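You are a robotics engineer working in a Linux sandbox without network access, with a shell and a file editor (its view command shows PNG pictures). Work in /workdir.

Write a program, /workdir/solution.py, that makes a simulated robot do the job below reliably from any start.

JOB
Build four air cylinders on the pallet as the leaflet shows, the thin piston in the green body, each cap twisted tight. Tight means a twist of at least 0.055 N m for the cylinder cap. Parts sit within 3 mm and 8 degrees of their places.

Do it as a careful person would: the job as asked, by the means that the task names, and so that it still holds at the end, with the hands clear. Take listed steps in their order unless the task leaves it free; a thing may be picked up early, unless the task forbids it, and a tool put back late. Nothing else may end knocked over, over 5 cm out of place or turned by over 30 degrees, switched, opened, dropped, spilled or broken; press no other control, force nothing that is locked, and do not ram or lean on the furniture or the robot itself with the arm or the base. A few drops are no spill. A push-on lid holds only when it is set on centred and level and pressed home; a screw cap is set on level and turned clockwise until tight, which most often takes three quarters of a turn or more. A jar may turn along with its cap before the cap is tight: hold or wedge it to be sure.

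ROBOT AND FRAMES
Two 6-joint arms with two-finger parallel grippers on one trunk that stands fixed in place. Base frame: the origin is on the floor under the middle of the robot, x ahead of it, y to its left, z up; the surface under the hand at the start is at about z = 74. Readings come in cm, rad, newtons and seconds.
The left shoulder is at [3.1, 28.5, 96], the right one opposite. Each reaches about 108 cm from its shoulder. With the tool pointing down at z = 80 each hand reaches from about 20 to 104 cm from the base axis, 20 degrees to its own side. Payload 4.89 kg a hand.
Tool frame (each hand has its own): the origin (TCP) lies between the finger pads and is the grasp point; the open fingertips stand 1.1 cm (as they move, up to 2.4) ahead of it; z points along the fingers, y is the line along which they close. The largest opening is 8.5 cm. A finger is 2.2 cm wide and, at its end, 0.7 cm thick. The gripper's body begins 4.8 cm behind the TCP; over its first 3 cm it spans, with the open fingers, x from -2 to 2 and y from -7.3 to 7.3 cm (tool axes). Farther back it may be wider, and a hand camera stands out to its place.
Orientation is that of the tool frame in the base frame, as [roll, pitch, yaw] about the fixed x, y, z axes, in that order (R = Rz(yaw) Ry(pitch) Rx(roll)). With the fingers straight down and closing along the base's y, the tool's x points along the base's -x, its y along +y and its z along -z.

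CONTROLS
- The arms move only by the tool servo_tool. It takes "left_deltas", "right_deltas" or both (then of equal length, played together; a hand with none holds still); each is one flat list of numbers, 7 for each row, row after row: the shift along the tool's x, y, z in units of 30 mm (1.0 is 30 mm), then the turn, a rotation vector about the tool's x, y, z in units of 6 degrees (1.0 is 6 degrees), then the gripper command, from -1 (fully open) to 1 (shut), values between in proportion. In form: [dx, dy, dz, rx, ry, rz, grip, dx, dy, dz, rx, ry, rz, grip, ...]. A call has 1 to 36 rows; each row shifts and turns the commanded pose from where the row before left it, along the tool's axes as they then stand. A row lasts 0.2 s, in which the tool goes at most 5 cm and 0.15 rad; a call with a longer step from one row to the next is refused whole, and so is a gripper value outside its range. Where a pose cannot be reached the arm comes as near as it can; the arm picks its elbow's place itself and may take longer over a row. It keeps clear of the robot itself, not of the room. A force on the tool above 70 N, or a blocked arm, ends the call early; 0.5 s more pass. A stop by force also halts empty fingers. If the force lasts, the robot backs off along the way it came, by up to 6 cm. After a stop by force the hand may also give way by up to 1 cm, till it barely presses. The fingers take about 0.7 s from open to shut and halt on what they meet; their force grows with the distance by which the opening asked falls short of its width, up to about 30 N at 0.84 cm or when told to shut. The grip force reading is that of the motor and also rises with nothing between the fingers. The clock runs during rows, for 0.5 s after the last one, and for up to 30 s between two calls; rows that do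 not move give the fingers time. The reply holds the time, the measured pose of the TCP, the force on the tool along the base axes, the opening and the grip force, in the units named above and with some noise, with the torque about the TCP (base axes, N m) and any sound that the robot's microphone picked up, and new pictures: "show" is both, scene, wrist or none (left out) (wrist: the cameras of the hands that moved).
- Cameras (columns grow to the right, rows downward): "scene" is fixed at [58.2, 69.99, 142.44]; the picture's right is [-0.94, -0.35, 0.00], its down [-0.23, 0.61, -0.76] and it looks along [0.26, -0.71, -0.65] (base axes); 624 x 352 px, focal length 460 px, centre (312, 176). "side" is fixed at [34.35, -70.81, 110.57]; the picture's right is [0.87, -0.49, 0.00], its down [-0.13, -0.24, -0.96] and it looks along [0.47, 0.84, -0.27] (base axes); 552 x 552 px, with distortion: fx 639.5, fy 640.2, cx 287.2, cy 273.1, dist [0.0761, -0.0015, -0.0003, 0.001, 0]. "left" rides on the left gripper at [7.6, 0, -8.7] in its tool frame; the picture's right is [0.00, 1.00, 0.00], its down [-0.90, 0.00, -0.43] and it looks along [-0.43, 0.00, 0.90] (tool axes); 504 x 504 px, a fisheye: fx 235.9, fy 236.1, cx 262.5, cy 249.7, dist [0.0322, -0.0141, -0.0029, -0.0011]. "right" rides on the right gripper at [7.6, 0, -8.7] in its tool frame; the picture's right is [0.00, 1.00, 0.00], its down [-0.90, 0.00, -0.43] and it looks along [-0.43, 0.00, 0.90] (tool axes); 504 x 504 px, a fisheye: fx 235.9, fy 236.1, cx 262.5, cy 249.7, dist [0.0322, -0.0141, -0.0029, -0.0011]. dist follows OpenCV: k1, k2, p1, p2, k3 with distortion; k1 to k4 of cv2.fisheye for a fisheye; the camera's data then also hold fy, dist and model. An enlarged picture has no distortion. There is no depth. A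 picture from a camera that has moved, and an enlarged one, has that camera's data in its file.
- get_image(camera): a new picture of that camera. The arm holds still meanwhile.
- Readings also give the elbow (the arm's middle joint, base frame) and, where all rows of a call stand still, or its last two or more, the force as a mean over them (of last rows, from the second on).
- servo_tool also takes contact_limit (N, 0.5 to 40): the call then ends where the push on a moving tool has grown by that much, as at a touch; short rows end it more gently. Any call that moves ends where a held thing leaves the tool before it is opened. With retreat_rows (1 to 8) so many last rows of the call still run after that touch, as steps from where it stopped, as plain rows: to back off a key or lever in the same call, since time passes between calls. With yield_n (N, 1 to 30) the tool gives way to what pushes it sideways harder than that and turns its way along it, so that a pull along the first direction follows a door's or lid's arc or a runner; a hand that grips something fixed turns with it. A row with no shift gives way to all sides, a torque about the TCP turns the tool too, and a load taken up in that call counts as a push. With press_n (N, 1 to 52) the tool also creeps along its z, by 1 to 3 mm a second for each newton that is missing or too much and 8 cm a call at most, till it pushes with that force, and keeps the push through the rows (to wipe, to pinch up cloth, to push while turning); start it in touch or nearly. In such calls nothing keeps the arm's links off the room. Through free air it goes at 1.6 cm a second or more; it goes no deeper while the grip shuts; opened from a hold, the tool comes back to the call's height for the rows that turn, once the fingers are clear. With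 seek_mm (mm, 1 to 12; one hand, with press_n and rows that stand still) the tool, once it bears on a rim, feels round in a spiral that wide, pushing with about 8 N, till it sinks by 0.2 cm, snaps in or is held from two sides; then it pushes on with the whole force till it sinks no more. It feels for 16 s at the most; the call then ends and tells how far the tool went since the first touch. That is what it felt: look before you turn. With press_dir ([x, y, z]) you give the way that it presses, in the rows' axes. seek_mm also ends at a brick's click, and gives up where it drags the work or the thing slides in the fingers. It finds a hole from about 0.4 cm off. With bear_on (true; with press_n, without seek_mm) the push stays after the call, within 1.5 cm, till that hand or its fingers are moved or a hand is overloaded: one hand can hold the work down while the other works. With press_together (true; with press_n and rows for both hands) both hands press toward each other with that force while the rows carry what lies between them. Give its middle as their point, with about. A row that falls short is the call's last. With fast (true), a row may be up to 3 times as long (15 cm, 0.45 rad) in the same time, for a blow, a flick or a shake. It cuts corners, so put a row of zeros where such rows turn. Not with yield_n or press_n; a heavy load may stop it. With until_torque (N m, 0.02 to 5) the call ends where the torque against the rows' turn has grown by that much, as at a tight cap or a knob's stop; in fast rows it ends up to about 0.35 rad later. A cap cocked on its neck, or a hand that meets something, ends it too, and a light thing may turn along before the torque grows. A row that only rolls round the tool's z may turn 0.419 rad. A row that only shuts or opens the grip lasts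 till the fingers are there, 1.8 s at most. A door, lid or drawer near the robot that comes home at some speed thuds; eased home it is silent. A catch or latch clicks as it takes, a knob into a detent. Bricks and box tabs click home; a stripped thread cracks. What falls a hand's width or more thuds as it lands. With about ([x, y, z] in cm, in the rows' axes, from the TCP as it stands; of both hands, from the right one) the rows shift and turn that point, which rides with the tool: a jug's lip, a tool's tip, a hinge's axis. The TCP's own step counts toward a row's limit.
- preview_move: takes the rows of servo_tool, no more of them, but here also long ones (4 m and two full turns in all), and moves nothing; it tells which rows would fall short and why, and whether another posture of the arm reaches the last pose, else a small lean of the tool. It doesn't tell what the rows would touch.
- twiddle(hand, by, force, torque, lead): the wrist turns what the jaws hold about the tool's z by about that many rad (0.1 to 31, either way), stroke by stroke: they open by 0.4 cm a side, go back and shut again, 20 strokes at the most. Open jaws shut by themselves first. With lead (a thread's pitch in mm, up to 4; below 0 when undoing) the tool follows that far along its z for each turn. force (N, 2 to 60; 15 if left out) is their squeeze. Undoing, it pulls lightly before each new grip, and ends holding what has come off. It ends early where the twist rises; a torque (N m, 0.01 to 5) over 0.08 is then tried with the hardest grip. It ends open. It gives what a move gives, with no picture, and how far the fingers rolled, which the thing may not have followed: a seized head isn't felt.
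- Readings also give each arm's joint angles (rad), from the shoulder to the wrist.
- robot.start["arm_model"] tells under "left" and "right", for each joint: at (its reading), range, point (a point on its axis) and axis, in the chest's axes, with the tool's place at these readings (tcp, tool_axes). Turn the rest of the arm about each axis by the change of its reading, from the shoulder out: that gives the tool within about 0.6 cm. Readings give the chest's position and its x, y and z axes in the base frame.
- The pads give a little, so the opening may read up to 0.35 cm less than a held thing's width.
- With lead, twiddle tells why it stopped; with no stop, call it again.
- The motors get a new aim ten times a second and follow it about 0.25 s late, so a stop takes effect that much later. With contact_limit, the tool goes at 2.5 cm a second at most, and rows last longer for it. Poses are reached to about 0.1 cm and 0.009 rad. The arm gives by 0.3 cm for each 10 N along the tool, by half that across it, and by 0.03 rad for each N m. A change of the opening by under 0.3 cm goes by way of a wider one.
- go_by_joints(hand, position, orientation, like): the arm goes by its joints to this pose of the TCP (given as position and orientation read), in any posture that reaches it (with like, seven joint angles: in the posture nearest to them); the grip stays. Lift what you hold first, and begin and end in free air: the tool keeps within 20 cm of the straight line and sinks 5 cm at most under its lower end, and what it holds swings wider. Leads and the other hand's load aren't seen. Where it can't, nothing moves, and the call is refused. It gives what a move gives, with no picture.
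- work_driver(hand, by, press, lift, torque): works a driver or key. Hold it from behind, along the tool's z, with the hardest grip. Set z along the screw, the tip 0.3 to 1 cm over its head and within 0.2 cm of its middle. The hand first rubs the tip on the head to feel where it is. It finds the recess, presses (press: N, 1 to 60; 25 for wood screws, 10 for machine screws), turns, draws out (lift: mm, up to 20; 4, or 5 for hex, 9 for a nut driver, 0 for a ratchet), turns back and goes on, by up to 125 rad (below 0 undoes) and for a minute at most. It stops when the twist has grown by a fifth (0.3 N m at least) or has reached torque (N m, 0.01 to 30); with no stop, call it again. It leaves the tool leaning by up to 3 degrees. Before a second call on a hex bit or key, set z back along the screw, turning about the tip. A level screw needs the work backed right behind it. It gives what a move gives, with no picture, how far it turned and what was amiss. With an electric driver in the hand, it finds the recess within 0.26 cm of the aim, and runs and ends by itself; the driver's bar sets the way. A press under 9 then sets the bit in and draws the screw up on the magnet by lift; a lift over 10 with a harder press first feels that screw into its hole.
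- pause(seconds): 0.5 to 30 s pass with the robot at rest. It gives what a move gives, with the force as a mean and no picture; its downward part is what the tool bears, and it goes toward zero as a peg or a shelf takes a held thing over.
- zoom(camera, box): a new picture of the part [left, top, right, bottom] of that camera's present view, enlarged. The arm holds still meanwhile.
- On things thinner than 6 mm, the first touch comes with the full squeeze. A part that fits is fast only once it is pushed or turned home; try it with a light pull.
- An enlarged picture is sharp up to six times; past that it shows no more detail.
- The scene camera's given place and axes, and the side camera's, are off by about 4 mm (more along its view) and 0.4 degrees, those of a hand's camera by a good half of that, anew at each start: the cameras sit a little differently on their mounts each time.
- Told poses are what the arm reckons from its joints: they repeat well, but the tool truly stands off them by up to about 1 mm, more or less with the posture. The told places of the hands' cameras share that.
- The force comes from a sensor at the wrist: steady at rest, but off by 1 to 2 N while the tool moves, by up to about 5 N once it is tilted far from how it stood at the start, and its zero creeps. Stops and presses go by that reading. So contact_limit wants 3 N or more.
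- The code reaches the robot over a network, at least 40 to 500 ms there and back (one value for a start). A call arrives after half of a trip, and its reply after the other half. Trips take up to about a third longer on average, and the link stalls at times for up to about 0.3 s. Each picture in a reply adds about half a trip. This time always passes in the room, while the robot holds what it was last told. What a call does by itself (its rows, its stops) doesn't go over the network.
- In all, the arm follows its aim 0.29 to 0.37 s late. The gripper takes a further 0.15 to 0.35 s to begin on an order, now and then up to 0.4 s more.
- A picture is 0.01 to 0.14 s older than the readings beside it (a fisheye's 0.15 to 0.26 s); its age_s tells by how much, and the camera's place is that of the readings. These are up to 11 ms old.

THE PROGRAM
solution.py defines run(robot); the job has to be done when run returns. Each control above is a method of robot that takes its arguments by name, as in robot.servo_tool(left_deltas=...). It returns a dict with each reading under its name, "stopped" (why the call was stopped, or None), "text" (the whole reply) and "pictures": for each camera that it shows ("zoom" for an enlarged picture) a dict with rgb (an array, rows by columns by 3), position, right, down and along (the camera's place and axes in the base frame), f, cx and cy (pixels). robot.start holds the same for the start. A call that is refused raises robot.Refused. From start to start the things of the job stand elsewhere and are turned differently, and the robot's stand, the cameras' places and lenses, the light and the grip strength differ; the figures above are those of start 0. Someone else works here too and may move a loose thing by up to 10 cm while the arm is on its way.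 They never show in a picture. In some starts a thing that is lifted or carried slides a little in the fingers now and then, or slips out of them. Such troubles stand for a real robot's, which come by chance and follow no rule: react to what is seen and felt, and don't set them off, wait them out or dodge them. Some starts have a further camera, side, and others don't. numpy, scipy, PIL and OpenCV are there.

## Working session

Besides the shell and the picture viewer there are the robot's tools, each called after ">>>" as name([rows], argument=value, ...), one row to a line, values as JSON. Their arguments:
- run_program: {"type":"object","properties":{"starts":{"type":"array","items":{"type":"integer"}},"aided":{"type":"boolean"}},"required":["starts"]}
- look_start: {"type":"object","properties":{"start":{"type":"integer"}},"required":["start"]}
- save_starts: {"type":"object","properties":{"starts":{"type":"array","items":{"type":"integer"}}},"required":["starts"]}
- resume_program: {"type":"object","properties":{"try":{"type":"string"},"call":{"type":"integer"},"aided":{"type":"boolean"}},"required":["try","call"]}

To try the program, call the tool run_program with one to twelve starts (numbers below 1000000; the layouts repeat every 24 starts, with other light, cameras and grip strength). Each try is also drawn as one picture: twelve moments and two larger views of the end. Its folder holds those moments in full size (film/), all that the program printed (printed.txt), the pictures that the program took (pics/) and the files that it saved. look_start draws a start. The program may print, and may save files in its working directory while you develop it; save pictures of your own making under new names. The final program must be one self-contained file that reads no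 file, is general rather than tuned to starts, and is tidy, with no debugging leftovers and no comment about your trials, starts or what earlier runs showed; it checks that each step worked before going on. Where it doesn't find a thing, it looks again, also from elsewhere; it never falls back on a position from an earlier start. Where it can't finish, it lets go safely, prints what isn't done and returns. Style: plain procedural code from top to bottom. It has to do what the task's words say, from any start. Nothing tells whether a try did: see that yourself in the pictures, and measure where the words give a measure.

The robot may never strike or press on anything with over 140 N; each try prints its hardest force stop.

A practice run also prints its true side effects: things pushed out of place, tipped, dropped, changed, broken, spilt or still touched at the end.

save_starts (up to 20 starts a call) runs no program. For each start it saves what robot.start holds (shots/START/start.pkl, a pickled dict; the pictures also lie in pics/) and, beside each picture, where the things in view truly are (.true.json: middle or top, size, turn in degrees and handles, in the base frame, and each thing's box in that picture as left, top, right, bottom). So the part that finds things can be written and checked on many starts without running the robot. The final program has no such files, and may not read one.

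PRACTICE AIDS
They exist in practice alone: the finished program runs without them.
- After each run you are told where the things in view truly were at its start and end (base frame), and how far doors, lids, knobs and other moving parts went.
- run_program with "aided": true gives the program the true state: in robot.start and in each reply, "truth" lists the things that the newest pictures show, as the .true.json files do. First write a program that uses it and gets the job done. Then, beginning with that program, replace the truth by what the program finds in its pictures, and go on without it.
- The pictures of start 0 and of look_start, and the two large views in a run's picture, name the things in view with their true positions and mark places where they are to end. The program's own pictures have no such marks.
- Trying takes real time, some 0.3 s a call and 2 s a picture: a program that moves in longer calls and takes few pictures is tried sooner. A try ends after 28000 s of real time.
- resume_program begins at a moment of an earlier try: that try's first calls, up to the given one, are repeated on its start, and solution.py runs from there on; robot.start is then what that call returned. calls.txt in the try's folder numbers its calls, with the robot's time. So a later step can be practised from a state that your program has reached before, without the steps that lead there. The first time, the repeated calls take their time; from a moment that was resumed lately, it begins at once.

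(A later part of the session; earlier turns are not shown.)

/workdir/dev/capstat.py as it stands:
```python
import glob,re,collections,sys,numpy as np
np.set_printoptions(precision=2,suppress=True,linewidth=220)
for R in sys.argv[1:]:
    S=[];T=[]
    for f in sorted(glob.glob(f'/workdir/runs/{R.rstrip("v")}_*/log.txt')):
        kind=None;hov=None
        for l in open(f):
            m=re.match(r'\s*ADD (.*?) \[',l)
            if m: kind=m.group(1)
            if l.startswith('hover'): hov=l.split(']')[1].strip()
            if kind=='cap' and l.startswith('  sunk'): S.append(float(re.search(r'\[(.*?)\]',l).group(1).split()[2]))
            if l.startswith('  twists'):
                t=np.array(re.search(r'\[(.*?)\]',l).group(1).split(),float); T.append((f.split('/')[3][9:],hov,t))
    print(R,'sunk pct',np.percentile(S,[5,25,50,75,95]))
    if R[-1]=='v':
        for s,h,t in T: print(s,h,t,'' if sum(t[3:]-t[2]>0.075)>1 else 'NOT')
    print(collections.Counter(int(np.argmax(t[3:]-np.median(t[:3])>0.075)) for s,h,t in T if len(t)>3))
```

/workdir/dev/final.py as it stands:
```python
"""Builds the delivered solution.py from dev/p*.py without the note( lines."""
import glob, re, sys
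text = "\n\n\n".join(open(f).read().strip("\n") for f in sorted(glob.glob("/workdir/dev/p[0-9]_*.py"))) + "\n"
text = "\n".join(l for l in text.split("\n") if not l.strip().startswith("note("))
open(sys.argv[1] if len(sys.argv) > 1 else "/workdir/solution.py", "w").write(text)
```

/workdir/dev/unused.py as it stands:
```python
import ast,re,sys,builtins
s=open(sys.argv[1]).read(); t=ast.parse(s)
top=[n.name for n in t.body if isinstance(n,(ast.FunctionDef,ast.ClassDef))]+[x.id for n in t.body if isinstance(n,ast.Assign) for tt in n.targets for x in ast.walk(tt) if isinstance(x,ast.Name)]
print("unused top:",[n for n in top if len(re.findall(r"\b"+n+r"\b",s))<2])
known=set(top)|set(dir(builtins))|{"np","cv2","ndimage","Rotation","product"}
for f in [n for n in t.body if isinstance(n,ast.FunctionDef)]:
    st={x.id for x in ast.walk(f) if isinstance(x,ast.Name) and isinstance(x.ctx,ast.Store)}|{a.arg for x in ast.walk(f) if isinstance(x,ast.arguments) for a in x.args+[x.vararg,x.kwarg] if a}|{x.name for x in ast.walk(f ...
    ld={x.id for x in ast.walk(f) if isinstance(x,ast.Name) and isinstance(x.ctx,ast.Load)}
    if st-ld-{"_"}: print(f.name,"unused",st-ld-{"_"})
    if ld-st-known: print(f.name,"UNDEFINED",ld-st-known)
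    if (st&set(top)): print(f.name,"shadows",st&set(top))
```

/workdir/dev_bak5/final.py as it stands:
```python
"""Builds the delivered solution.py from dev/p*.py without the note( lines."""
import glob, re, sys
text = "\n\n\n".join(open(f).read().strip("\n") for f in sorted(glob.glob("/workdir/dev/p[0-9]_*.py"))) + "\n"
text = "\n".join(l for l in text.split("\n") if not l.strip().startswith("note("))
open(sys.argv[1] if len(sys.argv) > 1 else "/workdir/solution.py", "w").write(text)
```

>>> run_program(starts=[258,263,264,265,266,267,268,269,270,271,272,273])

```text
start 258: the program ran to its end; ended at 927 s after 472 calls; force stops 0; side effects: none; picture: runs/049_start258/film.png
truly, at the start (base frame, cm): assembly pallet middle [88.0, 1.9, 76.0], turned 4.0 degrees; wide-bore cylinder body middle [107.2, 20.6, 75.2], turned 70.0 degrees; wide piston middle [78.1, 10.0, 75.0], turned 125.0 degrees; coil spring middle [92.1, -32.2, 74.7], turned -10.0 degrees; narrow-bore cylinder body middle [73.3, 25.0, 75.1], turned -159.0 degrees; thin piston middle [86.0, -11.8, 75.0], turned 43.0 degrees; coil spring middle [83.7, 22.0, 74.7], turned -88.0 degrees; wide-bore cylinder body middle [88.7, 19.0, 75.2], turned -166.0 degrees; wide piston middle [73.6, 4.1, 75.0], turned 109.0 degrees; coil spring middle [90.1, -15.9, 74.7], turned -91.0 degrees; wide-bore cylinder body middle [82.3, 17.1, 75.2], turned -173.0 degrees; wide piston middle [69.4, 7.8, 75.0], turned 139.0 degrees; coil spring middle [71.3, -20.2, 74.7], turned 50.0 degrees; cylinder cap middle [88.2, -21.6, 74.4], turned -170.0 degrees; cylinder cap middle [81.7, -21.7, 74.4], turned -2.0 degrees; cylinder cap middle [76.3, -28.7, 74.4], turned -125.0 degrees
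truly, at the end (base frame, cm): assembly pallet middle [88.2, 1.8, 76.0], turned 4.0 degrees; wide-bore cylinder body middle [85.2, -4.2, 78.7], turned 61.0 degrees; wide piston middle [91.1, 7.8, 78.8], turned 91.0 degrees; coil spring middle [85.3, -4.2, 78.9], turned -83.0 degrees; narrow-bore cylinder body middle [84.5, 7.3, 78.6], turned 157.0 degrees; thin piston middle [84.5, 7.3, 78.8], turned -28.0 degrees; wide-bore cylinder body middle [91.8, -3.8, 78.7], turned 129.0 degrees; wide piston middle [85.3, -4.3, 78.8], turned 71.0 degrees; coil spring middle [84.5, 7.3, 78.9], turned -121.0 degrees; wide-bore cylinder body middle [91.1, 7.8, 78.7], turned 142.0 degrees; wide piston middle [91.8, -3.9, 78.8], turned 148.0 degrees; coil spring middle [91.9, -3.8, 78.9], turned 51.0 degrees; cylinder cap middle [84.5, 7.3, 79.7], turned 132.0 degrees; cylinder cap middle [91.8, -3.8, 80.0], turned -24.0 degrees; cylinder cap middle [85.2, -4.2, 80.0], turned -155.0 degrees; cylinder cap middle [91.1, 7.8, 80.0], turned -7.0 degrees
Trouble: the right hand did not arrive (stopped in row 3 (right hand): the held thing left the tool; the commanded pose is now the measured one).
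Cylinder 1 (orange body): done.
Cylinder 2 (silver body): done.
Cylinder 3 (green body): done.
Cylinder 4 (orange body): done.

start 263: the program ran to its end; ended at 784 s after 422 calls; force stops 0; side effects: none; picture: runs/049_start263/film.png
truly, at the start (base frame, cm): assembly pallet middle [87.7, 1.4, 76.0], turned 90.0 degrees; wide-bore cylinder body middle [70.9, -1.5, 75.2], turned -56.0 degrees; wide piston middle [91.6, 23.3, 75.0], turned -14.0 degrees; coil spring middle [78.3, 10.1, 74.7], turned 158.0 degrees; narrow-bore cylinder body middle [85.1, 13.8, 75.1], turned 114.0 degrees; thin piston middle [74.8, 5.2, 75.0], turned -43.0 degrees; coil spring middle [68.2, -8.0, 74.7], turned 153.0 degrees; wide-bore cylinder body middle [78.1, 26.5, 75.2], turned 135.0 degrees; wide piston middle [74.1, -8.1, 75.0], turned -29.0 degrees; coil spring middle [83.5, -15.0, 74.7], turned 3.0 degrees; wide-bore cylinder body middle [97.8, 25.1, 75.2], turned 166.0 degrees; wide piston middle [73.7, -24.5, 75.0], turned 9.0 degrees; coil spring middle [88.8, -18.1, 74.7], turned -172.0 degrees; cylinder cap middle [89.5, -12.6, 74.4], turned -43.0 degrees; cylinder cap middle [72.9, -19.2, 74.4], turned -152.0 degrees; cylinder cap middle [92.3, -25.1, 74.4], turned 112.0 degrees
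truly, at the end (base frame, cm): assembly pallet middle [87.8, 1.4, 76.0], turned 90.0 degrees; wide-bore cylinder body middle [93.5, -1.9, 78.7], turned -60.0 degrees; wide piston middle [93.5, 4.7, 78.8], turned -61.0 degrees; coil spring middle [93.6, 4.7, 78.9], turned 141.0 degrees; narrow-bore cylinder body middle [82.0, -1.9, 78.6], turned 61.0 degrees; thin piston middle [82.0, -1.9, 78.8], turned -59.0 degrees; coil spring middle [82.0, 4.6, 78.9], turned 94.0 degrees; wide-bore cylinder body middle [93.5, 4.7, 78.7], turned 30.0 degrees; wide piston middle [82.0, 4.7, 78.8], turned -89.0 degrees; coil spring middle [93.5, -1.9, 78.9], turned -37.0 degrees; wide-bore cylinder body middle [82.0, 4.7, 78.7], turned 105.0 degrees; wide piston middle [93.5, -1.9, 78.8], turned -42.0 degrees; coil spring middle [82.0, -1.9, 78.9], turned 167.0 degrees; cylinder cap middle [93.5, 4.7, 80.0], turned -94.0 degrees; cylinder cap middle [82.0, 4.7, 80.0], turned 86.0 degrees; cylinder cap middle [93.5, -1.9, 80.0], turned 93.0 degrees
Cylinder 1 (orange body): done.
Cylinder 2 (silver body): done.
Cylinder 3 (green body): done.
Cylinder 4 (orange body): done.

start 264: the program ran to its end; ended at 858 s after 450 calls; force stops 0; side effects: none; picture: runs/049_start264/film.png
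truly, at the start (base frame, cm): assembly pallet middle [86.1, 4.3, 76.0], turned -3.0 degrees; wide-bore cylinder body middle [79.8, 21.0, 75.2], turned -180.0 degrees; wide piston middle [76.0, -0.9, 75.0], turned 28.0 degrees; coil spring middle [75.0, -6.7, 74.7], turned -164.0 degrees; narrow-bore cylinder body middle [70.8, 21.3, 75.1], turned -1.0 degrees; thin piston middle [99.0, 27.4, 75.0], turned 6.0 degrees; coil spring middle [90.8, 18.0, 74.7], turned -93.0 degrees; wide-bore cylinder body middle [69.5, 8.5, 75.2], turned 21.0 degrees; wide piston middle [72.8, 31.3, 75.0], turned 113.0 degrees; coil spring middle [75.3, 13.1, 74.7], turned 69.0 degrees; wide-bore cylinder body middle [88.8, 27.5, 75.2], turned -82.0 degrees; wide piston middle [68.6, 26.4, 75.0], turned -11.0 degrees; coil spring middle [71.4, -6.0, 74.7], turned 150.0 degrees; cylinder cap middle [83.8, -10.0, 74.4], turned 140.0 degrees; cylinder cap middle [77.1, -21.1, 74.4], turned -144.0 degrees; cylinder cap middle [69.0, -12.8, 74.4], turned 57.0 degrees
truly, at the end (base frame, cm): assembly pallet middle [86.2, 4.2, 76.0], turned -3.0 degrees; wide-bore cylinder body middle [82.6, -1.4, 78.7], turned 142.0 degrees; wide piston middle [89.1, -1.8, 78.8], turned 18.0 degrees; coil spring middle [89.1, -1.8, 78.9], turned 172.0 degrees; narrow-bore cylinder body middle [83.3, 10.2, 78.6], turned -31.0 degrees; thin piston middle [83.3, 10.1, 78.8], turned 7.0 degrees; wide-bore cylinder body middle [89.1, -1.8, 78.7], turned 2.0 degrees; wide piston middle [89.8, 9.8, 78.8], turned 44.0 degrees; coil spring middle [89.8, 9.8, 78.9], turned 42.0 degrees; wide-bore cylinder body middle [89.8, 9.8, 78.7], turned -112.0 degrees; wide piston middle [82.7, -1.4, 78.8], turned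 -40.0 degrees; coil spring middle [82.7, -1.4, 78.9], turned 108.0 degrees; cylinder cap middle [83.3, 10.2, 79.7], turned 49.0 degrees; cylinder cap middle [82.6, -1.4, 80.0], turned 127.0 degrees; cylinder cap middle [89.8, 9.8, 80.0], turned 1.0 degrees; cylinder cap middle [89.1, -1.8, 80.0], turned -96.0 degrees
Trouble: the left hand did not arrive (stopped in row 8 (left hand): the held thing left the tool; the commanded pose is now the measured one).
Cylinder 1 (orange body): done.
Cylinder 2 (silver body): done.
Cylinder 3 (green body): done.
Cylinder 4 (orange body): done.

start 265: the program ran to its end; ended at 797 s after 422 calls; force stops 0; side effects: none; picture: runs/049_start265/film.png
truly, at the start (base frame, cm): assembly pallet middle [85.7, 10.6, 76.0], turned -3.0 degrees; wide-bore cylinder body middle [75.2, 32.5, 75.2], turned -64.0 degrees; wide piston middle [85.9, 31.2, 75.0], turned -42.0 degrees; coil spring middle [67.6, 13.2, 74.7], turned 140.0 degrees; narrow-bore cylinder body middle [93.5, 33.9, 75.1], turned 77.0 degrees; thin piston middle [63.6, 14.1, 75.0], turned -126.0 degrees; coil spring middle [91.7, -10.4, 74.7], turned 96.0 degrees; wide-bore cylinder body middle [81.6, 24.6, 75.2], turned 54.0 degrees; wide piston middle [65.1, 3.0, 75.0], turned 25.0 degrees; coil spring middle [68.5, 25.6, 74.7], turned 67.0 degrees; wide-bore cylinder body middle [67.1, 35.1, 75.2], turned -53.0 degrees; wide piston middle [73.3, 5.9, 75.0], turned 46.0 degrees; coil spring middle [83.5, -11.1, 74.7], turned 8.0 degrees; cylinder cap middle [73.6, 25.6, 74.4], turned 82.0 degrees; cylinder cap middle [70.2, -7.0, 74.4], turned -175.0 degrees; cylinder cap middle [88.2, -17.9, 74.4], turned -131.0 degrees
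truly, at the end (base frame, cm): assembly pallet middle [85.8, 10.5, 76.0], turned -3.0 degrees; wide-bore cylinder body middle [82.1, 4.9, 78.7], turned -108.0 degrees; wide piston middle [89.4, 16.1, 78.8], turned -73.0 degrees; coil spring middle [89.3, 16.1, 78.9], turned 106.0 degrees; narrow-bore cylinder body middle [82.8, 16.5, 78.6], turned 72.0 degrees; thin piston middle [82.7, 16.5, 78.8], turned -145.0 degrees; coil spring middle [82.2, 4.9, 78.9], turned 58.0 degrees; wide-bore cylinder body middle [88.7, 4.6, 78.7], turned 58.0 degrees; wide piston middle [88.7, 4.6, 78.8], turned 0.0 degrees; coil spring middle [82.7, 16.6, 78.9], turned 46.0 degrees; wide-bore cylinder body middle [89.3, 16.1, 78.7], turned -110.0 degrees; wide piston middle [82.2, 4.9, 78.8], turned -10.0 degrees; coil spring middle [88.8, 4.5, 78.9], turned -27.0 degrees; cylinder cap middle [82.8, 16.5, 79.7], turned 35.0 degrees; cylinder cap middle [89.3, 16.1, 80.0], turned 122.0 degrees; cylinder cap middle [88.7, 4.6, 80.0], turned -158.0 degrees
Cylinder 1 (orange body): done.
Cylinder 2 (silver body): done.
Cylinder 3 (green body): done.
Cylinder 4 (orange body): done.

start 266: the program ran to its end; ended at 929 s after 475 calls; force stops 0; side effects: none; picture: runs/049_start266/film.png
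truly, at the start (base frame, cm): assembly pallet middle [80.6, 13.6, 76.0], turned 3.0 degrees; wide-bore cylinder body middle [69.5, 33.7, 75.2], turned 104.0 degrees; wide piston middle [83.9, 32.2, 75.0], turned 144.0 degrees; coil spring middle [64.4, 4.6, 74.7], turned -112.0 degrees; narrow-bore cylinder body middle [78.3, 32.1, 75.1], turned -61.0 degrees; thin piston middle [71.0, 22.1, 75.0], turned -83.0 degrees; coil spring middle [70.0, 12.6, 74.7], turned -34.0 degrees; wide-bore cylinder body middle [65.3, 22.0, 75.2], turned -36.0 degrees; wide piston middle [78.3, 41.2, 75.0], turned 141.0 degrees; coil spring middle [69.8, 1.5, 74.7], turned -129.0 degrees; wide-bore cylinder body middle [63.3, 35.5, 75.2], turned -82.0 degrees; wide piston middle [67.4, 8.3, 75.0], turned 108.0 degrees; coil spring middle [62.3, 14.9, 74.7], turned 66.0 degrees; cylinder cap middle [67.9, -4.4, 74.4], turned -3.0 degrees; cylinder cap middle [85.1, -7.2, 74.4], turned 101.0 degrees; cylinder cap middle [75.6, -4.1, 74.4], turned -94.0 degrees
truly, at the end (base frame, cm): assembly pallet middle [80.8, 13.7, 76.0], turned 1.0 degrees; wide-bore cylinder body middle [77.6, 7.8, 78.7], turned 128.0 degrees; wide piston middle [84.2, 8.1, 78.8], turned 97.0 degrees; coil spring middle [84.1, 8.0, 78.9], turned -158.0 degrees; narrow-bore cylinder body middle [77.4, 19.4, 78.6], turned -101.0 degrees; thin piston middle [77.3, 19.4, 78.8], turned -107.0 degrees; coil spring middle [77.3, 19.4, 78.9], turned -71.0 degrees; wide-bore cylinder body middle [84.1, 8.0, 78.7], turned -84.0 degrees; wide piston middle [84.0, 19.4, 78.8], turned 56.0 degrees; coil spring middle [77.6, 7.8, 78.9], turned -161.0 degrees; wide-bore cylinder body middle [84.0, 19.5, 78.7], turned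 -120.0 degrees; wide piston middle [77.6, 7.8, 78.8], turned 70.0 degrees; coil spring middle [84.1, 19.5, 78.9], turned 26.0 degrees; cylinder cap middle [77.4, 19.4, 79.7], turned -66.0 degrees; cylinder cap middle [84.1, 8.0, 80.0], turned 33.0 degrees; cylinder cap middle [84.0, 19.5, 80.0], turned -156.0 degrees
Trouble: the left hand did not arrive (stopped in row 9 (left hand): the held thing left the tool; the commanded pose is now the measured one).
Trouble: the orange body is not where it was.
Cylinder 1 (orange body): done.
Cylinder 2 (silver body): done.
Cylinder 3 (green body): done.
Cylinder 4 (orange body): done.

start 267: the program ran to its end; ended at 715 s after 409 calls; force stops 0; side effects: none; picture: runs/049_start267/film.png
truly, at the start (base frame, cm): assembly pallet middle [84.3, 6.5, 76.0], turned -1.0 degrees; wide-bore cylinder body middle [71.6, 31.1, 75.2], turned 124.0 degrees; wide piston middle [65.0, -3.7, 75.0], turned -58.0 degrees; coil spring middle [64.8, 15.2, 74.7], turned 28.0 degrees; narrow-bore cylinder body middle [67.2, 4.5, 75.1], turned -99.0 degrees; thin piston middle [73.7, 37.9, 75.0], turned -68.0 degrees; coil spring middle [72.2, 13.4, 74.7], turned 131.0 degrees; wide-bore cylinder body middle [78.4, 22.4, 75.2], turned 85.0 degrees; wide piston middle [73.6, 5.7, 75.0], turned -121.0 degrees; coil spring middle [71.0, 25.7, 74.7], turned 83.0 degrees; wide-bore cylinder body middle [95.6, 31.3, 75.2], turned 115.0 degrees; wide piston middle [67.9, 10.9, 75.0], turned -97.0 degrees; coil spring middle [70.6, -2.5, 74.7], turned 38.0 degrees; cylinder cap middle [88.9, -20.5, 74.4], turned 2.0 degrees; cylinder cap middle [86.7, -14.1, 74.4], turned 18.0 degrees; cylinder cap middle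 [76.7, -19.3, 74.4], turned -4.0 degrees
truly, at the end (base frame, cm): assembly pallet middle [84.4, 6.5, 76.0], turned -1.0 degrees; wide-bore cylinder body middle [80.9, 0.8, 78.7], turned 105.0 degrees; wide piston middle [87.5, 0.6, 78.8], turned -97.0 degrees; coil spring middle [87.8, 12.0, 78.9], turned -4.0 degrees; narrow-bore cylinder body middle [81.1, 12.3, 78.6], turned -132.0 degrees; thin piston middle [81.1, 12.4, 78.8], turned -167.0 degrees; coil spring middle [80.9, 0.7, 78.9], turned 104.0 degrees; wide-bore cylinder body middle [87.5, 0.6, 78.7], turned 57.0 degrees; wide piston middle [80.9, 0.8, 78.8], turned -139.0 degrees; coil spring middle [81.1, 12.3, 78.9], turned 45.0 degrees; wide-bore cylinder body middle [87.7, 12.1, 78.7], turned 122.0 degrees; wide piston middle [87.7, 12.1, 78.8], turned -144.0 degrees; coil spring middle [87.5, 0.5, 78.9], turned -1.0 degrees; cylinder cap middle [87.5, 0.6, 80.0], turned 4.0 degrees; cylinder cap middle [87.7, 12.1, 80.0], turned -26.0 degrees; cylinder cap middle [80.9, 0.8, 80.0], turned 31.0 degrees
Cylinder 1 (orange body): done.
Cylinder 2 (silver body): done.
Cylinder 3 (green body): done.
Cylinder 4 (orange body): done.

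start 268: the program ran to its end; ended at 863 s after 415 calls; force stops 0; side effects: none; picture: runs/049_start268/film.png
truly, at the start (base frame, cm): assembly pallet middle [88.4, 10.4, 76.0], turned -172.0 degrees; wide-bore cylinder body middle [74.3, 21.2, 75.2], turned 97.0 degrees; wide piston middle [76.0, 29.8, 75.0], turned 168.0 degrees; coil spring middle [85.4, -20.7, 74.7], turned 40.0 degrees; narrow-bore cylinder body middle [81.0, 32.4, 75.1], turned 87.0 degrees; thin piston middle [67.8, 3.5, 75.0], turned 21.0 degrees; coil spring middle [88.4, -4.8, 74.7], turned -102.0 degrees; wide-bore cylinder body middle [70.7, 27.9, 75.2], turned -86.0 degrees; wide piston middle [67.2, 20.8, 75.0], turned 107.0 degrees; coil spring middle [94.6, -16.6, 74.7], turned -75.0 degrees; wide-bore cylinder body middle [89.0, 29.1, 75.2], turned -9.0 degrees; wide piston middle [72.3, 5.5, 75.0], turned -89.0 degrees; coil spring middle [78.8, -13.5, 74.7], turned 68.0 degrees; cylinder cap middle [69.5, -25.1, 74.4], turned -177.0 degrees; cylinder cap middle [91.7, -26.8, 74.4], turned -57.0 degrees; cylinder cap middle [81.6, -8.0, 74.4], turned 118.0 degrees
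truly, at the end (base frame, cm): assembly pallet middle [88.6, 10.2, 76.0], turned -172.0 degrees; wide-bore cylinder body middle [86.1, 4.1, 78.7], turned 59.0 degrees; wide piston middle [91.0, 16.4, 78.8], turned 142.0 degrees; coil spring middle [86.1, 4.1, 78.9], turned 1.0 degrees; narrow-bore cylinder body middle [92.7, 5.1, 78.6], turned 6.0 degrees; thin piston middle [92.6, 5.1, 78.8], turned 5.0 degrees; coil spring middle [91.1, 16.4, 78.9], turned -138.0 degrees; wide-bore cylinder body middle [84.5, 15.5, 78.7], turned -122.0 degrees; wide piston middle [84.4, 15.5, 78.8], turned 71.0 degrees; coil spring middle [92.7, 5.1, 78.9], turned -93.0 degrees; wide-bore cylinder body middle [91.0, 16.4, 78.7], turned -45.0 degrees; wide piston middle [86.1, 4.1, 78.8], turned -125.0 degrees; coil spring middle [84.4, 15.5, 78.9], turned 32.0 degrees; cylinder cap middle [92.7, 5.1, 79.7], turned 134.0 degrees; cylinder cap middle [86.1, 4.1, 80.0], turned -37.0 degrees; cylinder cap middle [84.5, 15.5, 80.0], turned 56.0 degrees
Cylinder 1 (orange body): done.
Cylinder 2 (silver body): done.
Cylinder 3 (green body): done.
Cylinder 4 (orange body): done.

start 269: the program ran to its end; ended at 737 s after 415 calls; force stops 0; side effects: none; picture: runs/049_start269/film.png
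truly, at the start (base frame, cm): assembly pallet middle [80.9, 2.9, 76.0], turned 5.0 degrees; wide-bore cylinder body middle [70.4, 19.1, 75.2], turned -63.0 degrees; wide piston middle [80.8, 16.1, 75.0], turned 73.0 degrees; coil spring middle [68.1, -23.4, 74.7], turned 111.0 degrees; narrow-bore cylinder body middle [62.2, 26.2, 75.1], turned -82.0 degrees; thin piston middle [77.6, -12.1, 75.0], turned -112.0 degrees; coil spring middle [69.6, 13.2, 74.7], turned -32.0 degrees; wide-bore cylinder body middle [75.2, 31.0, 75.2], turned 93.0 degrees; wide piston middle [84.4, 26.9, 75.0], turned -3.0 degrees; coil spring middle [60.0, 3.8, 74.7], turned 152.0 degrees; wide-bore cylinder body middle [77.4, 23.6, 75.2], turned 131.0 degrees; wide piston middle [66.0, 33.0, 75.0], turned -137.0 degrees; coil spring middle [71.2, -9.0, 74.7], turned 157.0 degrees; cylinder cap middle [61.8, -11.2, 74.4], turned 119.0 degrees; cylinder cap middle [96.8, -24.2, 74.4], turned 53.0 degrees; cylinder cap middle [63.4, 19.9, 74.4], turned -171.0 degrees
truly, at the end (base frame, cm): assembly pallet middle [81.0, 2.9, 76.0], turned 5.0 degrees; wide-bore cylinder body middle [78.2, -3.2, 78.7], turned -108.0 degrees; wide piston middle [78.1, -3.2, 78.8], turned 59.0 degrees; coil spring middle [78.2, -3.2, 78.9], turned 121.0 degrees; narrow-bore cylinder body middle [77.2, 8.4, 78.6], turned -86.0 degrees; thin piston middle [77.2, 8.5, 78.8], turned -147.0 degrees; coil spring middle [83.7, 9.0, 78.9], turned -69.0 degrees; wide-bore cylinder body middle [84.7, -2.6, 78.7], turned 15.0 degrees; wide piston middle [84.7, -2.6, 78.8], turned -38.0 degrees; coil spring middle [77.3, 8.4, 78.9], turned 111.0 degrees; wide-bore cylinder body middle [83.7, 8.9, 78.7], turned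 94.0 degrees; wide piston middle [83.7, 8.9, 78.8], turned 129.0 degrees; coil spring middle [84.8, -2.6, 78.9], turned 119.0 degrees; cylinder cap middle [77.2, 8.4, 79.7], turned 45.0 degrees; cylinder cap middle [78.2, -3.2, 80.0], turned 28.0 degrees; cylinder cap middle [83.7, 8.9, 80.0], turned 127.0 degrees
Cylinder 1 (orange body): done.
Cylinder 2 (silver body): done.
Cylinder 3 (green body): done.
Cylinder 4 (orange body): done.

start 270: the program ran to its end; ended at 753 s after 428 calls; force stops 0; side effects: none; picture: runs/049_start270/film.png
truly, at the start (base frame, cm): assembly pallet middle [84.3, 17.1, 76.0], turned -4.0 degrees; wide-bore cylinder body middle [67.8, 16.4, 75.2], turned -62.0 degrees; wide piston middle [70.7, 29.0, 75.0], turned 85.0 degrees; coil spring middle [67.0, 8.4, 74.7], turned 40.0 degrees; narrow-bore cylinder body middle [84.5, 43.0, 75.1], turned 98.0 degrees; thin piston middle [86.2, 29.0, 75.0], turned -109.0 degrees; coil spring middle [90.9, -11.7, 74.7], turned -78.0 degrees; wide-bore cylinder body middle [76.7, 35.7, 75.2], turned 77.0 degrees; wide piston middle [102.0, 34.4, 75.0], turned -71.0 degrees; coil spring middle [74.1, 10.8, 74.7], turned -65.0 degrees; wide-bore cylinder body middle [72.9, 45.1, 75.2], turned 25.0 degrees; wide piston middle [71.7, -3.0, 75.0], turned 163.0 degrees; coil spring middle [73.8, 21.9, 74.7], turned 93.0 degrees; cylinder cap middle [72.6, 2.7, 74.4], turned 93.0 degrees; cylinder cap middle [77.4, -4.8, 74.4], turned 130.0 degrees; cylinder cap middle [83.2, 3.5, 74.4], turned -37.0 degrees
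truly, at the end (base frame, cm): assembly pallet middle [84.4, 17.1, 76.0], turned -4.0 degrees; wide-bore cylinder body middle [80.6, 11.5, 78.7], turned -96.0 degrees; wide piston middle [80.5, 11.5, 78.8], turned 44.0 degrees; coil spring middle [80.6, 11.5, 78.9], turned 5.0 degrees; narrow-bore cylinder body middle [81.4, 23.1, 78.6], turned 67.0 degrees; thin piston middle [81.4, 23.1, 78.8], turned 151.0 degrees; coil spring middle [87.2, 11.1, 78.9], turned -62.0 degrees; wide-bore cylinder body middle [87.2, 11.1, 78.7], turned 44.0 degrees; wide piston middle [88.0, 22.6, 78.8], turned -40.0 degrees; coil spring middle [87.8, 22.5, 78.9], turned -108.0 degrees; wide-bore cylinder body middle [88.0, 22.6, 78.7], turned -19.0 degrees; wide piston middle [87.2, 11.1, 78.8], turned 133.0 degrees; coil spring middle [81.4, 23.0, 78.9], turned 66.0 degrees; cylinder cap middle [88.0, 22.6, 80.0], turned 23.0 degrees; cylinder cap middle [80.6, 11.5, 80.0], turned 71.0 degrees; cylinder cap middle [81.4, 23.1, 79.7], turned -158.0 degrees
Cylinder 1 (orange body): done.
Cylinder 2 (silver body): done.
Cylinder 3 (green body): done.
Cylinder 4 (orange body): done.

start 271: the program ran to its end; ended at 854 s after 470 calls; force stops 0; side effects: none; picture: runs/049_start271/film.png
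truly, at the start (base frame, cm): assembly pallet middle [88.5, 8.0, 76.0], turned 0.0 degrees; wide-bore cylinder body middle [80.5, 34.7, 75.2], turned 126.0 degrees; wide piston middle [70.5, 2.2, 75.0], turned -132.0 degrees; coil spring middle [75.0, 3.5, 74.7], turned -7.0 degrees; narrow-bore cylinder body middle [92.0, 32.7, 75.1], turned -21.0 degrees; thin piston middle [82.0, -3.8, 75.0], turned -152.0 degrees; coil spring middle [74.4, 8.9, 74.7], turned -83.0 degrees; wide-bore cylinder body middle [81.1, 23.1, 75.2], turned -107.0 degrees; wide piston middle [91.4, 24.0, 75.0], turned -17.0 degrees; coil spring middle [92.6, -15.9, 74.7], turned 159.0 degrees; wide-bore cylinder body middle [72.3, 31.6, 75.2], turned -149.0 degrees; wide piston middle [79.7, 10.9, 75.0], turned -18.0 degrees; coil spring middle [78.9, 5.7, 74.7], turned 76.0 degrees; cylinder cap middle [86.9, -13.7, 74.4], turned -131.0 degrees; cylinder cap middle [72.6, -6.6, 74.4], turned 10.0 degrees; cylinder cap middle [92.0, -4.8, 74.4], turned -106.0 degrees
truly, at the end (base frame, cm): assembly pallet middle [88.6, 7.9, 76.0], turned 0.0 degrees; wide-bore cylinder body middle [91.9, 13.6, 78.7], turned 112.0 degrees; wide piston middle [91.8, 2.2, 78.8], turned -170.0 degrees; coil spring middle [85.3, 2.2, 78.9], turned -40.0 degrees; narrow-bore cylinder body middle [85.3, 13.7, 78.6], turned -58.0 degrees; thin piston middle [85.3, 13.7, 78.8], turned 98.0 degrees; coil spring middle [85.3, 13.6, 78.9], turned -118.0 degrees; wide-bore cylinder body middle [91.8, 2.2, 78.7], turned -128.0 degrees; wide piston middle [91.9, 13.7, 78.8], turned -35.0 degrees; coil spring middle [91.9, 2.2, 78.9], turned 147.0 degrees; wide-bore cylinder body middle [85.2, 2.2, 78.7],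 turned -178.0 degrees; wide piston middle [85.2, 2.2, 78.8], turned -47.0 degrees; coil spring middle [91.8, 13.6, 78.9], turned 64.0 degrees; cylinder cap middle [85.2, 2.2, 80.0], turned 169.0 degrees; cylinder cap middle [91.9, 13.6, 80.0], turned 155.0 degrees; cylinder cap middle [85.3, 13.7, 79.7], turned 161.0 degrees
Trouble: the left hand did not arrive (stopped in row 15 (left hand): the held thing left the tool; the commanded pose is now the measured one).
Cylinder 1 (orange body): done.
Cylinder 2 (silver body): done.
Cylinder 3 (green body): done.
Cylinder 4 (orange body): done.

start 272: the program ran to its end; ended at 895 s after 481 calls; force stops 0; side effects: none; picture: runs/049_start272/film.png
truly, at the start (base frame, cm): assembly pallet middle [83.5, -2.0, 76.0], turned 0.0 degrees; wide-bore cylinder body middle [80.6, 20.7, 75.2], turned 15.0 degrees; wide piston middle [77.2, 14.2, 75.0], turned 100.0 degrees; coil spring middle [75.0, 10.3, 74.7], turned -23.0 degrees; narrow-bore cylinder body middle [73.3, 25.8, 75.1], turned 116.0 degrees; thin piston middle [64.8, 14.6, 75.0], turned 143.0 degrees; coil spring middle [68.2, 6.7, 74.7], turned 73.0 degrees; wide-bore cylinder body middle [94.0, 23.4, 75.2], turned 49.0 degrees; wide piston middle [73.8, 1.7, 75.0], turned 132.0 degrees; coil spring middle [68.8, -31.0, 74.7], turned -170.0 degrees; wide-bore cylinder body middle [89.9, 15.4, 75.2], turned 19.0 degrees; wide piston middle [64.7, 0.8, 75.0], turned -102.0 degrees; coil spring middle [74.7, -24.4, 74.7], turned -71.0 degrees; cylinder cap middle [69.3, -8.3, 74.4], turned 143.0 degrees; cylinder cap middle [71.8, -16.4, 74.4], turned 29.0 degrees; cylinder cap middle [80.7, -22.9, 74.4], turned 72.0 degrees
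truly, at the end (base frame, cm): assembly pallet middle [83.8, -1.8, 76.0], turned -1.0 degrees; wide-bore cylinder body middle [87.2, 3.9, 78.7], turned -18.0 degrees; wide piston middle [87.1, 3.9, 78.8], turned 67.0 degrees; coil spring middle [80.6, 3.9, 78.9], turned -61.0 degrees; narrow-bore cylinder body middle [80.6, 4.0, 78.6], turned 38.0 degrees; thin piston middle [80.5, 4.0, 78.8], turned 107.0 degrees; coil spring middle [87.0, 3.8, 78.9], turned 41.0 degrees; wide-bore cylinder body middle [87.0, -7.7, 78.7], turned 15.0 degrees; wide piston middle [80.4, -7.5, 78.8], turned 97.0 degrees; coil spring middle [87.0, -7.6, 78.9], turned 157.0 degrees; wide-bore cylinder body middle [80.4, -7.5, 78.7], turned -26.0 degrees; wide piston middle [86.9, -7.6, 78.8], turned -145.0 degrees; coil spring middle [80.4, -7.6, 78.9], turned -121.0 degrees; cylinder cap middle [80.6, 4.0, 79.7], turned 79.0 degrees; cylinder cap middle [80.4, -7.5, 80.0], turned -40.0 degrees; cylinder cap middle [87.0, -7.7, 80.0], turned 18.0 degrees
Trouble: the thin piston is not where it was.
Trouble: the right hand did not arrive (stopped in row 9 (right hand): the held thing left the tool; the commanded pose is now the measured one).
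Cylinder 1 (orange body): done.
Cylinder 2 (silver body): done.
Cylinder 3 (green body): done.
Cylinder 4 (orange body): done.

start 273: the program ran to its end; ended at 708 s after 399 calls; force stops 0; side effects: none; picture: runs/049_start273/film.png
truly, at the start (base frame, cm): assembly pallet middle [86.1, 15.1, 76.0], turned 1.0 degrees; wide-bore cylinder body middle [74.6, 25.7, 75.2], turned -33.0 degrees; wide piston middle [87.6, 28.4, 75.0], turned -69.0 degrees; coil spring middle [64.8, 1.9, 74.7], turned 123.0 degrees; narrow-bore cylinder body middle [91.4, 38.3, 75.1], turned 118.0 degrees; thin piston middle [69.3, 2.8, 75.0], turned -95.0 degrees; coil spring middle [88.9, -2.6, 74.7], turned 157.0 degrees; wide-bore cylinder body middle [78.9, 39.9, 75.2], turned 59.0 degrees; wide piston middle [85.5, 34.5, 75.0], turned 137.0 degrees; coil spring middle [73.0, 17.3, 74.7], turned 28.0 degrees; wide-bore cylinder body middle [66.2, 23.5, 75.2], turned 180.0 degrees; wide piston middle [66.1, -9.6, 75.0], turned 14.0 degrees; coil spring middle [72.4, -16.2, 74.7], turned -7.0 degrees; cylinder cap middle [72.2, -2.3, 74.4], turned 22.0 degrees; cylinder cap middle [72.8, 10.4, 74.4], turned -93.0 degrees; cylinder cap middle [66.0, 10.5, 74.4], turned 47.0 degrees
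truly, at the end (base frame, cm): assembly pallet middle [86.2, 15.1, 76.0], turned 1.0 degrees; wide-bore cylinder body middle [89.4, 20.9, 78.7], turned -71.0 degrees; wide piston middle [89.5, 9.5, 78.8], turned -59.0 degrees; coil spring middle [82.8, 20.9, 78.9], turned 86.0 degrees; narrow-bore cylinder body middle [82.8, 20.8, 78.6], turned 81.0 degrees; thin piston middle [82.7, 20.8, 78.8], turned -142.0 degrees; coil spring middle [89.6, 9.6, 78.9], turned 133.0 degrees; wide-bore cylinder body middle [89.6, 9.5, 78.7], turned 35.0 degrees; wide piston middle [89.4, 20.9, 78.8], turned 107.0 degrees; coil spring middle [89.4, 20.9, 78.9], turned -7.0 degrees; wide-bore cylinder body middle [82.9, 9.3, 78.7], turned 147.0 degrees; wide piston middle [83.0, 9.3, 78.8], turned -27.0 degrees; coil spring middle [83.0, 9.3, 78.9], turned 37.0 degrees; cylinder cap middle [89.6, 9.5, 80.0], turned -28.0 degrees; cylinder cap middle [82.8, 20.8, 79.7], turned -156.0 degrees; cylinder cap middle [89.4, 20.9, 80.0], turned -17.0 degrees
Cylinder 1 (orange body): done.
Cylinder 2 (silver body): done.
Cylinder 3 (green body): done.
Cylinder 4 (orange body): done.
```

```bash
cd /workdir && python3 dev/capstat.py 049v 2>&1 | tail -60
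python3 dev/final.py && awk 'length>120' solution.py; python3 dev/unused.py solution.py; wc solution.py
```

```text
049v sunk pct [-0.37 -0.34 -0.3  -0.28 -0.21]
258 1.5 35 left 10 [-0.02 -0.03 -0.04  0.    0.08  0.13  0.1 ] 
258 1.5 35 left 0 [-0.01 -0.01 -0.01  0.03  0.01  0.02  0.07  0.08  0.08] 
258 1.5 50 right 15 [-0.   -0.01 -0.01  0.13  0.15  0.15] 
258 1.5 35 right 0 [-0.01  0.    0.    0.13  0.12  0.11] 
263 1.5 25 left 20 [-0.01 -0.01 -0.01  0.05  0.05  0.08  0.07  0.11  0.02] 
263 1.5 35 right 0 [-0.   -0.02 -0.01  0.03  0.08  0.05  0.08  0.09] 
263 1.5 60 right 20 [-0.04 -0.06 -0.03  0.17  0.04  0.14  0.11] 
263 1.5 35 right 0 [0.01 0.01 0.   0.15 0.12 0.11] 
264 1.5 35 left 0 [0.02 0.02 0.01 0.14 0.09 0.09] 
264 1.5 35 left 5 [-0.01 -0.02 -0.02  0.1   0.14  0.11] 
264 1.5 35 right 0 [0.02 0.01 0.02 0.16 0.12 0.11] 
264 1.5 50 right 10 [0.01 0.03 0.01 0.02 0.1  0.11] 
265 1.5 35 left 0 [ 0.   -0.02  0.04 -0.03  0.22  0.1   0.05  0.1 ] NOT
265 1.5 35 left 0 [0.01 0.   0.   0.09 0.1  0.08] 
265 1.4 35 right 0 [-0.01 -0.01 -0.    0.03  0.03  0.1   0.05  0.09  0.12] 
265 1.5 25 left 5 [-0.03 -0.02  0.01  0.07  0.05  0.09  0.07  0.1   0.08] NOT
266 1.5 35 left 0 [0.01 0.02 0.02 0.12 0.13 0.12] 
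266 1.5 35 left 0 [0.04 0.03 0.   0.17 0.12 0.11] 
266 1.5 35 left 0 [ 0.    0.   -0.01  0.07  0.1   0.04  0.11  0.11] 
266 1.5 35 right 0 [-0.01 -0.01 -0.01  0.12  0.12  0.12] 
267 1.5 35 left 0 [0.01 0.01 0.   0.17 0.11 0.1 ] 
267 1.5 35 left 0 [ 0.02  0.01 -0.01  0.12  0.1   0.11] 
267 1.5 35 right 0 [ 0.   -0.01  0.    0.1   0.11  0.11] 
267 1.5 45 right 10 [-0.02 -0.02 -0.03  0.12  0.12  0.11] 
268 1.5 35 left 0 [0.01 0.02 0.01 0.13 0.1  0.09] 
268 1.5 35 left 0 [-0.02 -0.02  0.02  0.04  0.09  0.09  0.07  0.07  0.05] NOT
268 1.5 20 left 15 [-0.01 -0.   -0.03  0.15  0.13  0.13] 
268 1.5 35 left 0 [-0.   -0.01  0.    0.02  0.12  0.08  0.09] 
269 1.5 35 left 0 [0.03 0.04 0.02 0.13 0.11 0.15] 
269 1.5 35 right 0 [0.   0.   0.   0.01 0.03 0.11 0.08 0.1 ] 
269 1.5 35 right 0 [-0.    0.    0.    0.11  0.08  0.09] 
269 1.5 35 right 0 [ 0.01  0.01 -0.    0.1   0.12  0.05  0.08] 
270 1.5 35 left 0 [-0.01  0.    0.01  0.09  0.02  0.08  0.09] 
270 1.5 35 left 0 [-0.02 -0.03 -0.03  0.14  0.05  0.11  0.09] 
270 1.5 35 left 0 [0.02 0.02 0.02 0.14 0.1  0.13] 
270 1.5 35 left 0 [0.02 0.03 0.03 0.14 0.09 0.11] 
271 1.5 35 left 0 [-0.   -0.01 -0.02  0.11  0.1   0.12] 
271 1.5 35 left 5 [-0.01 -0.01 -0.01  0.12  0.11  0.09] 
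271 1.5 50 right 5 [ 0.01 -0.   -0.01  0.07  0.1   0.12  0.1 ] 
271 1.5 10 left 15 [-0.01 -0.03 -0.03  0.13  0.12  0.11] 
272 1.5 35 right 0 [0.   0.   0.01 0.11 0.1  0.08] 
272 1.5 35 left 5 [0.02 0.01 0.01 0.11 0.12 0.15] 
272 1.5 35 right 0 [0.01 0.01 0.   0.14 0.12 0.07 0.08] 
272 1.5 35 right 0 [-0.   -0.01 -0.01  0.14  0.1   0.08] 
273 1.5 35 left 0 [-0.   -0.01 -0.02  0.12  0.11  0.11] 
273 1.5 35 left 0 [-0.01 -0.01 -0.01  0.1   0.08  0.09] 
273 1.5 35 left 5 [ 0.02 -0.01  0.01  0.14  0.11  0.09] 
273 1.5 35 left 0 [-0.01 -0.02 -0.03  0.12  0.1   0.1 ] 
Counter({0: 37, 1: 7, 2: 3, 4: 1})
unused top: ['run']
finger_model unused {'eye'}
body_edges unused {'eye'}
spring_edges unused {'kind'}
cap_edges unused {'eye', 'kind'}
part_model unused {'view'}
top_model unused {'view'}
outline_model unused {'view'}
pocket_model unused {'view', 'eye'}
pallet_model unused {'view', 'eye'}
 1497  9861 73512 solution.py
```

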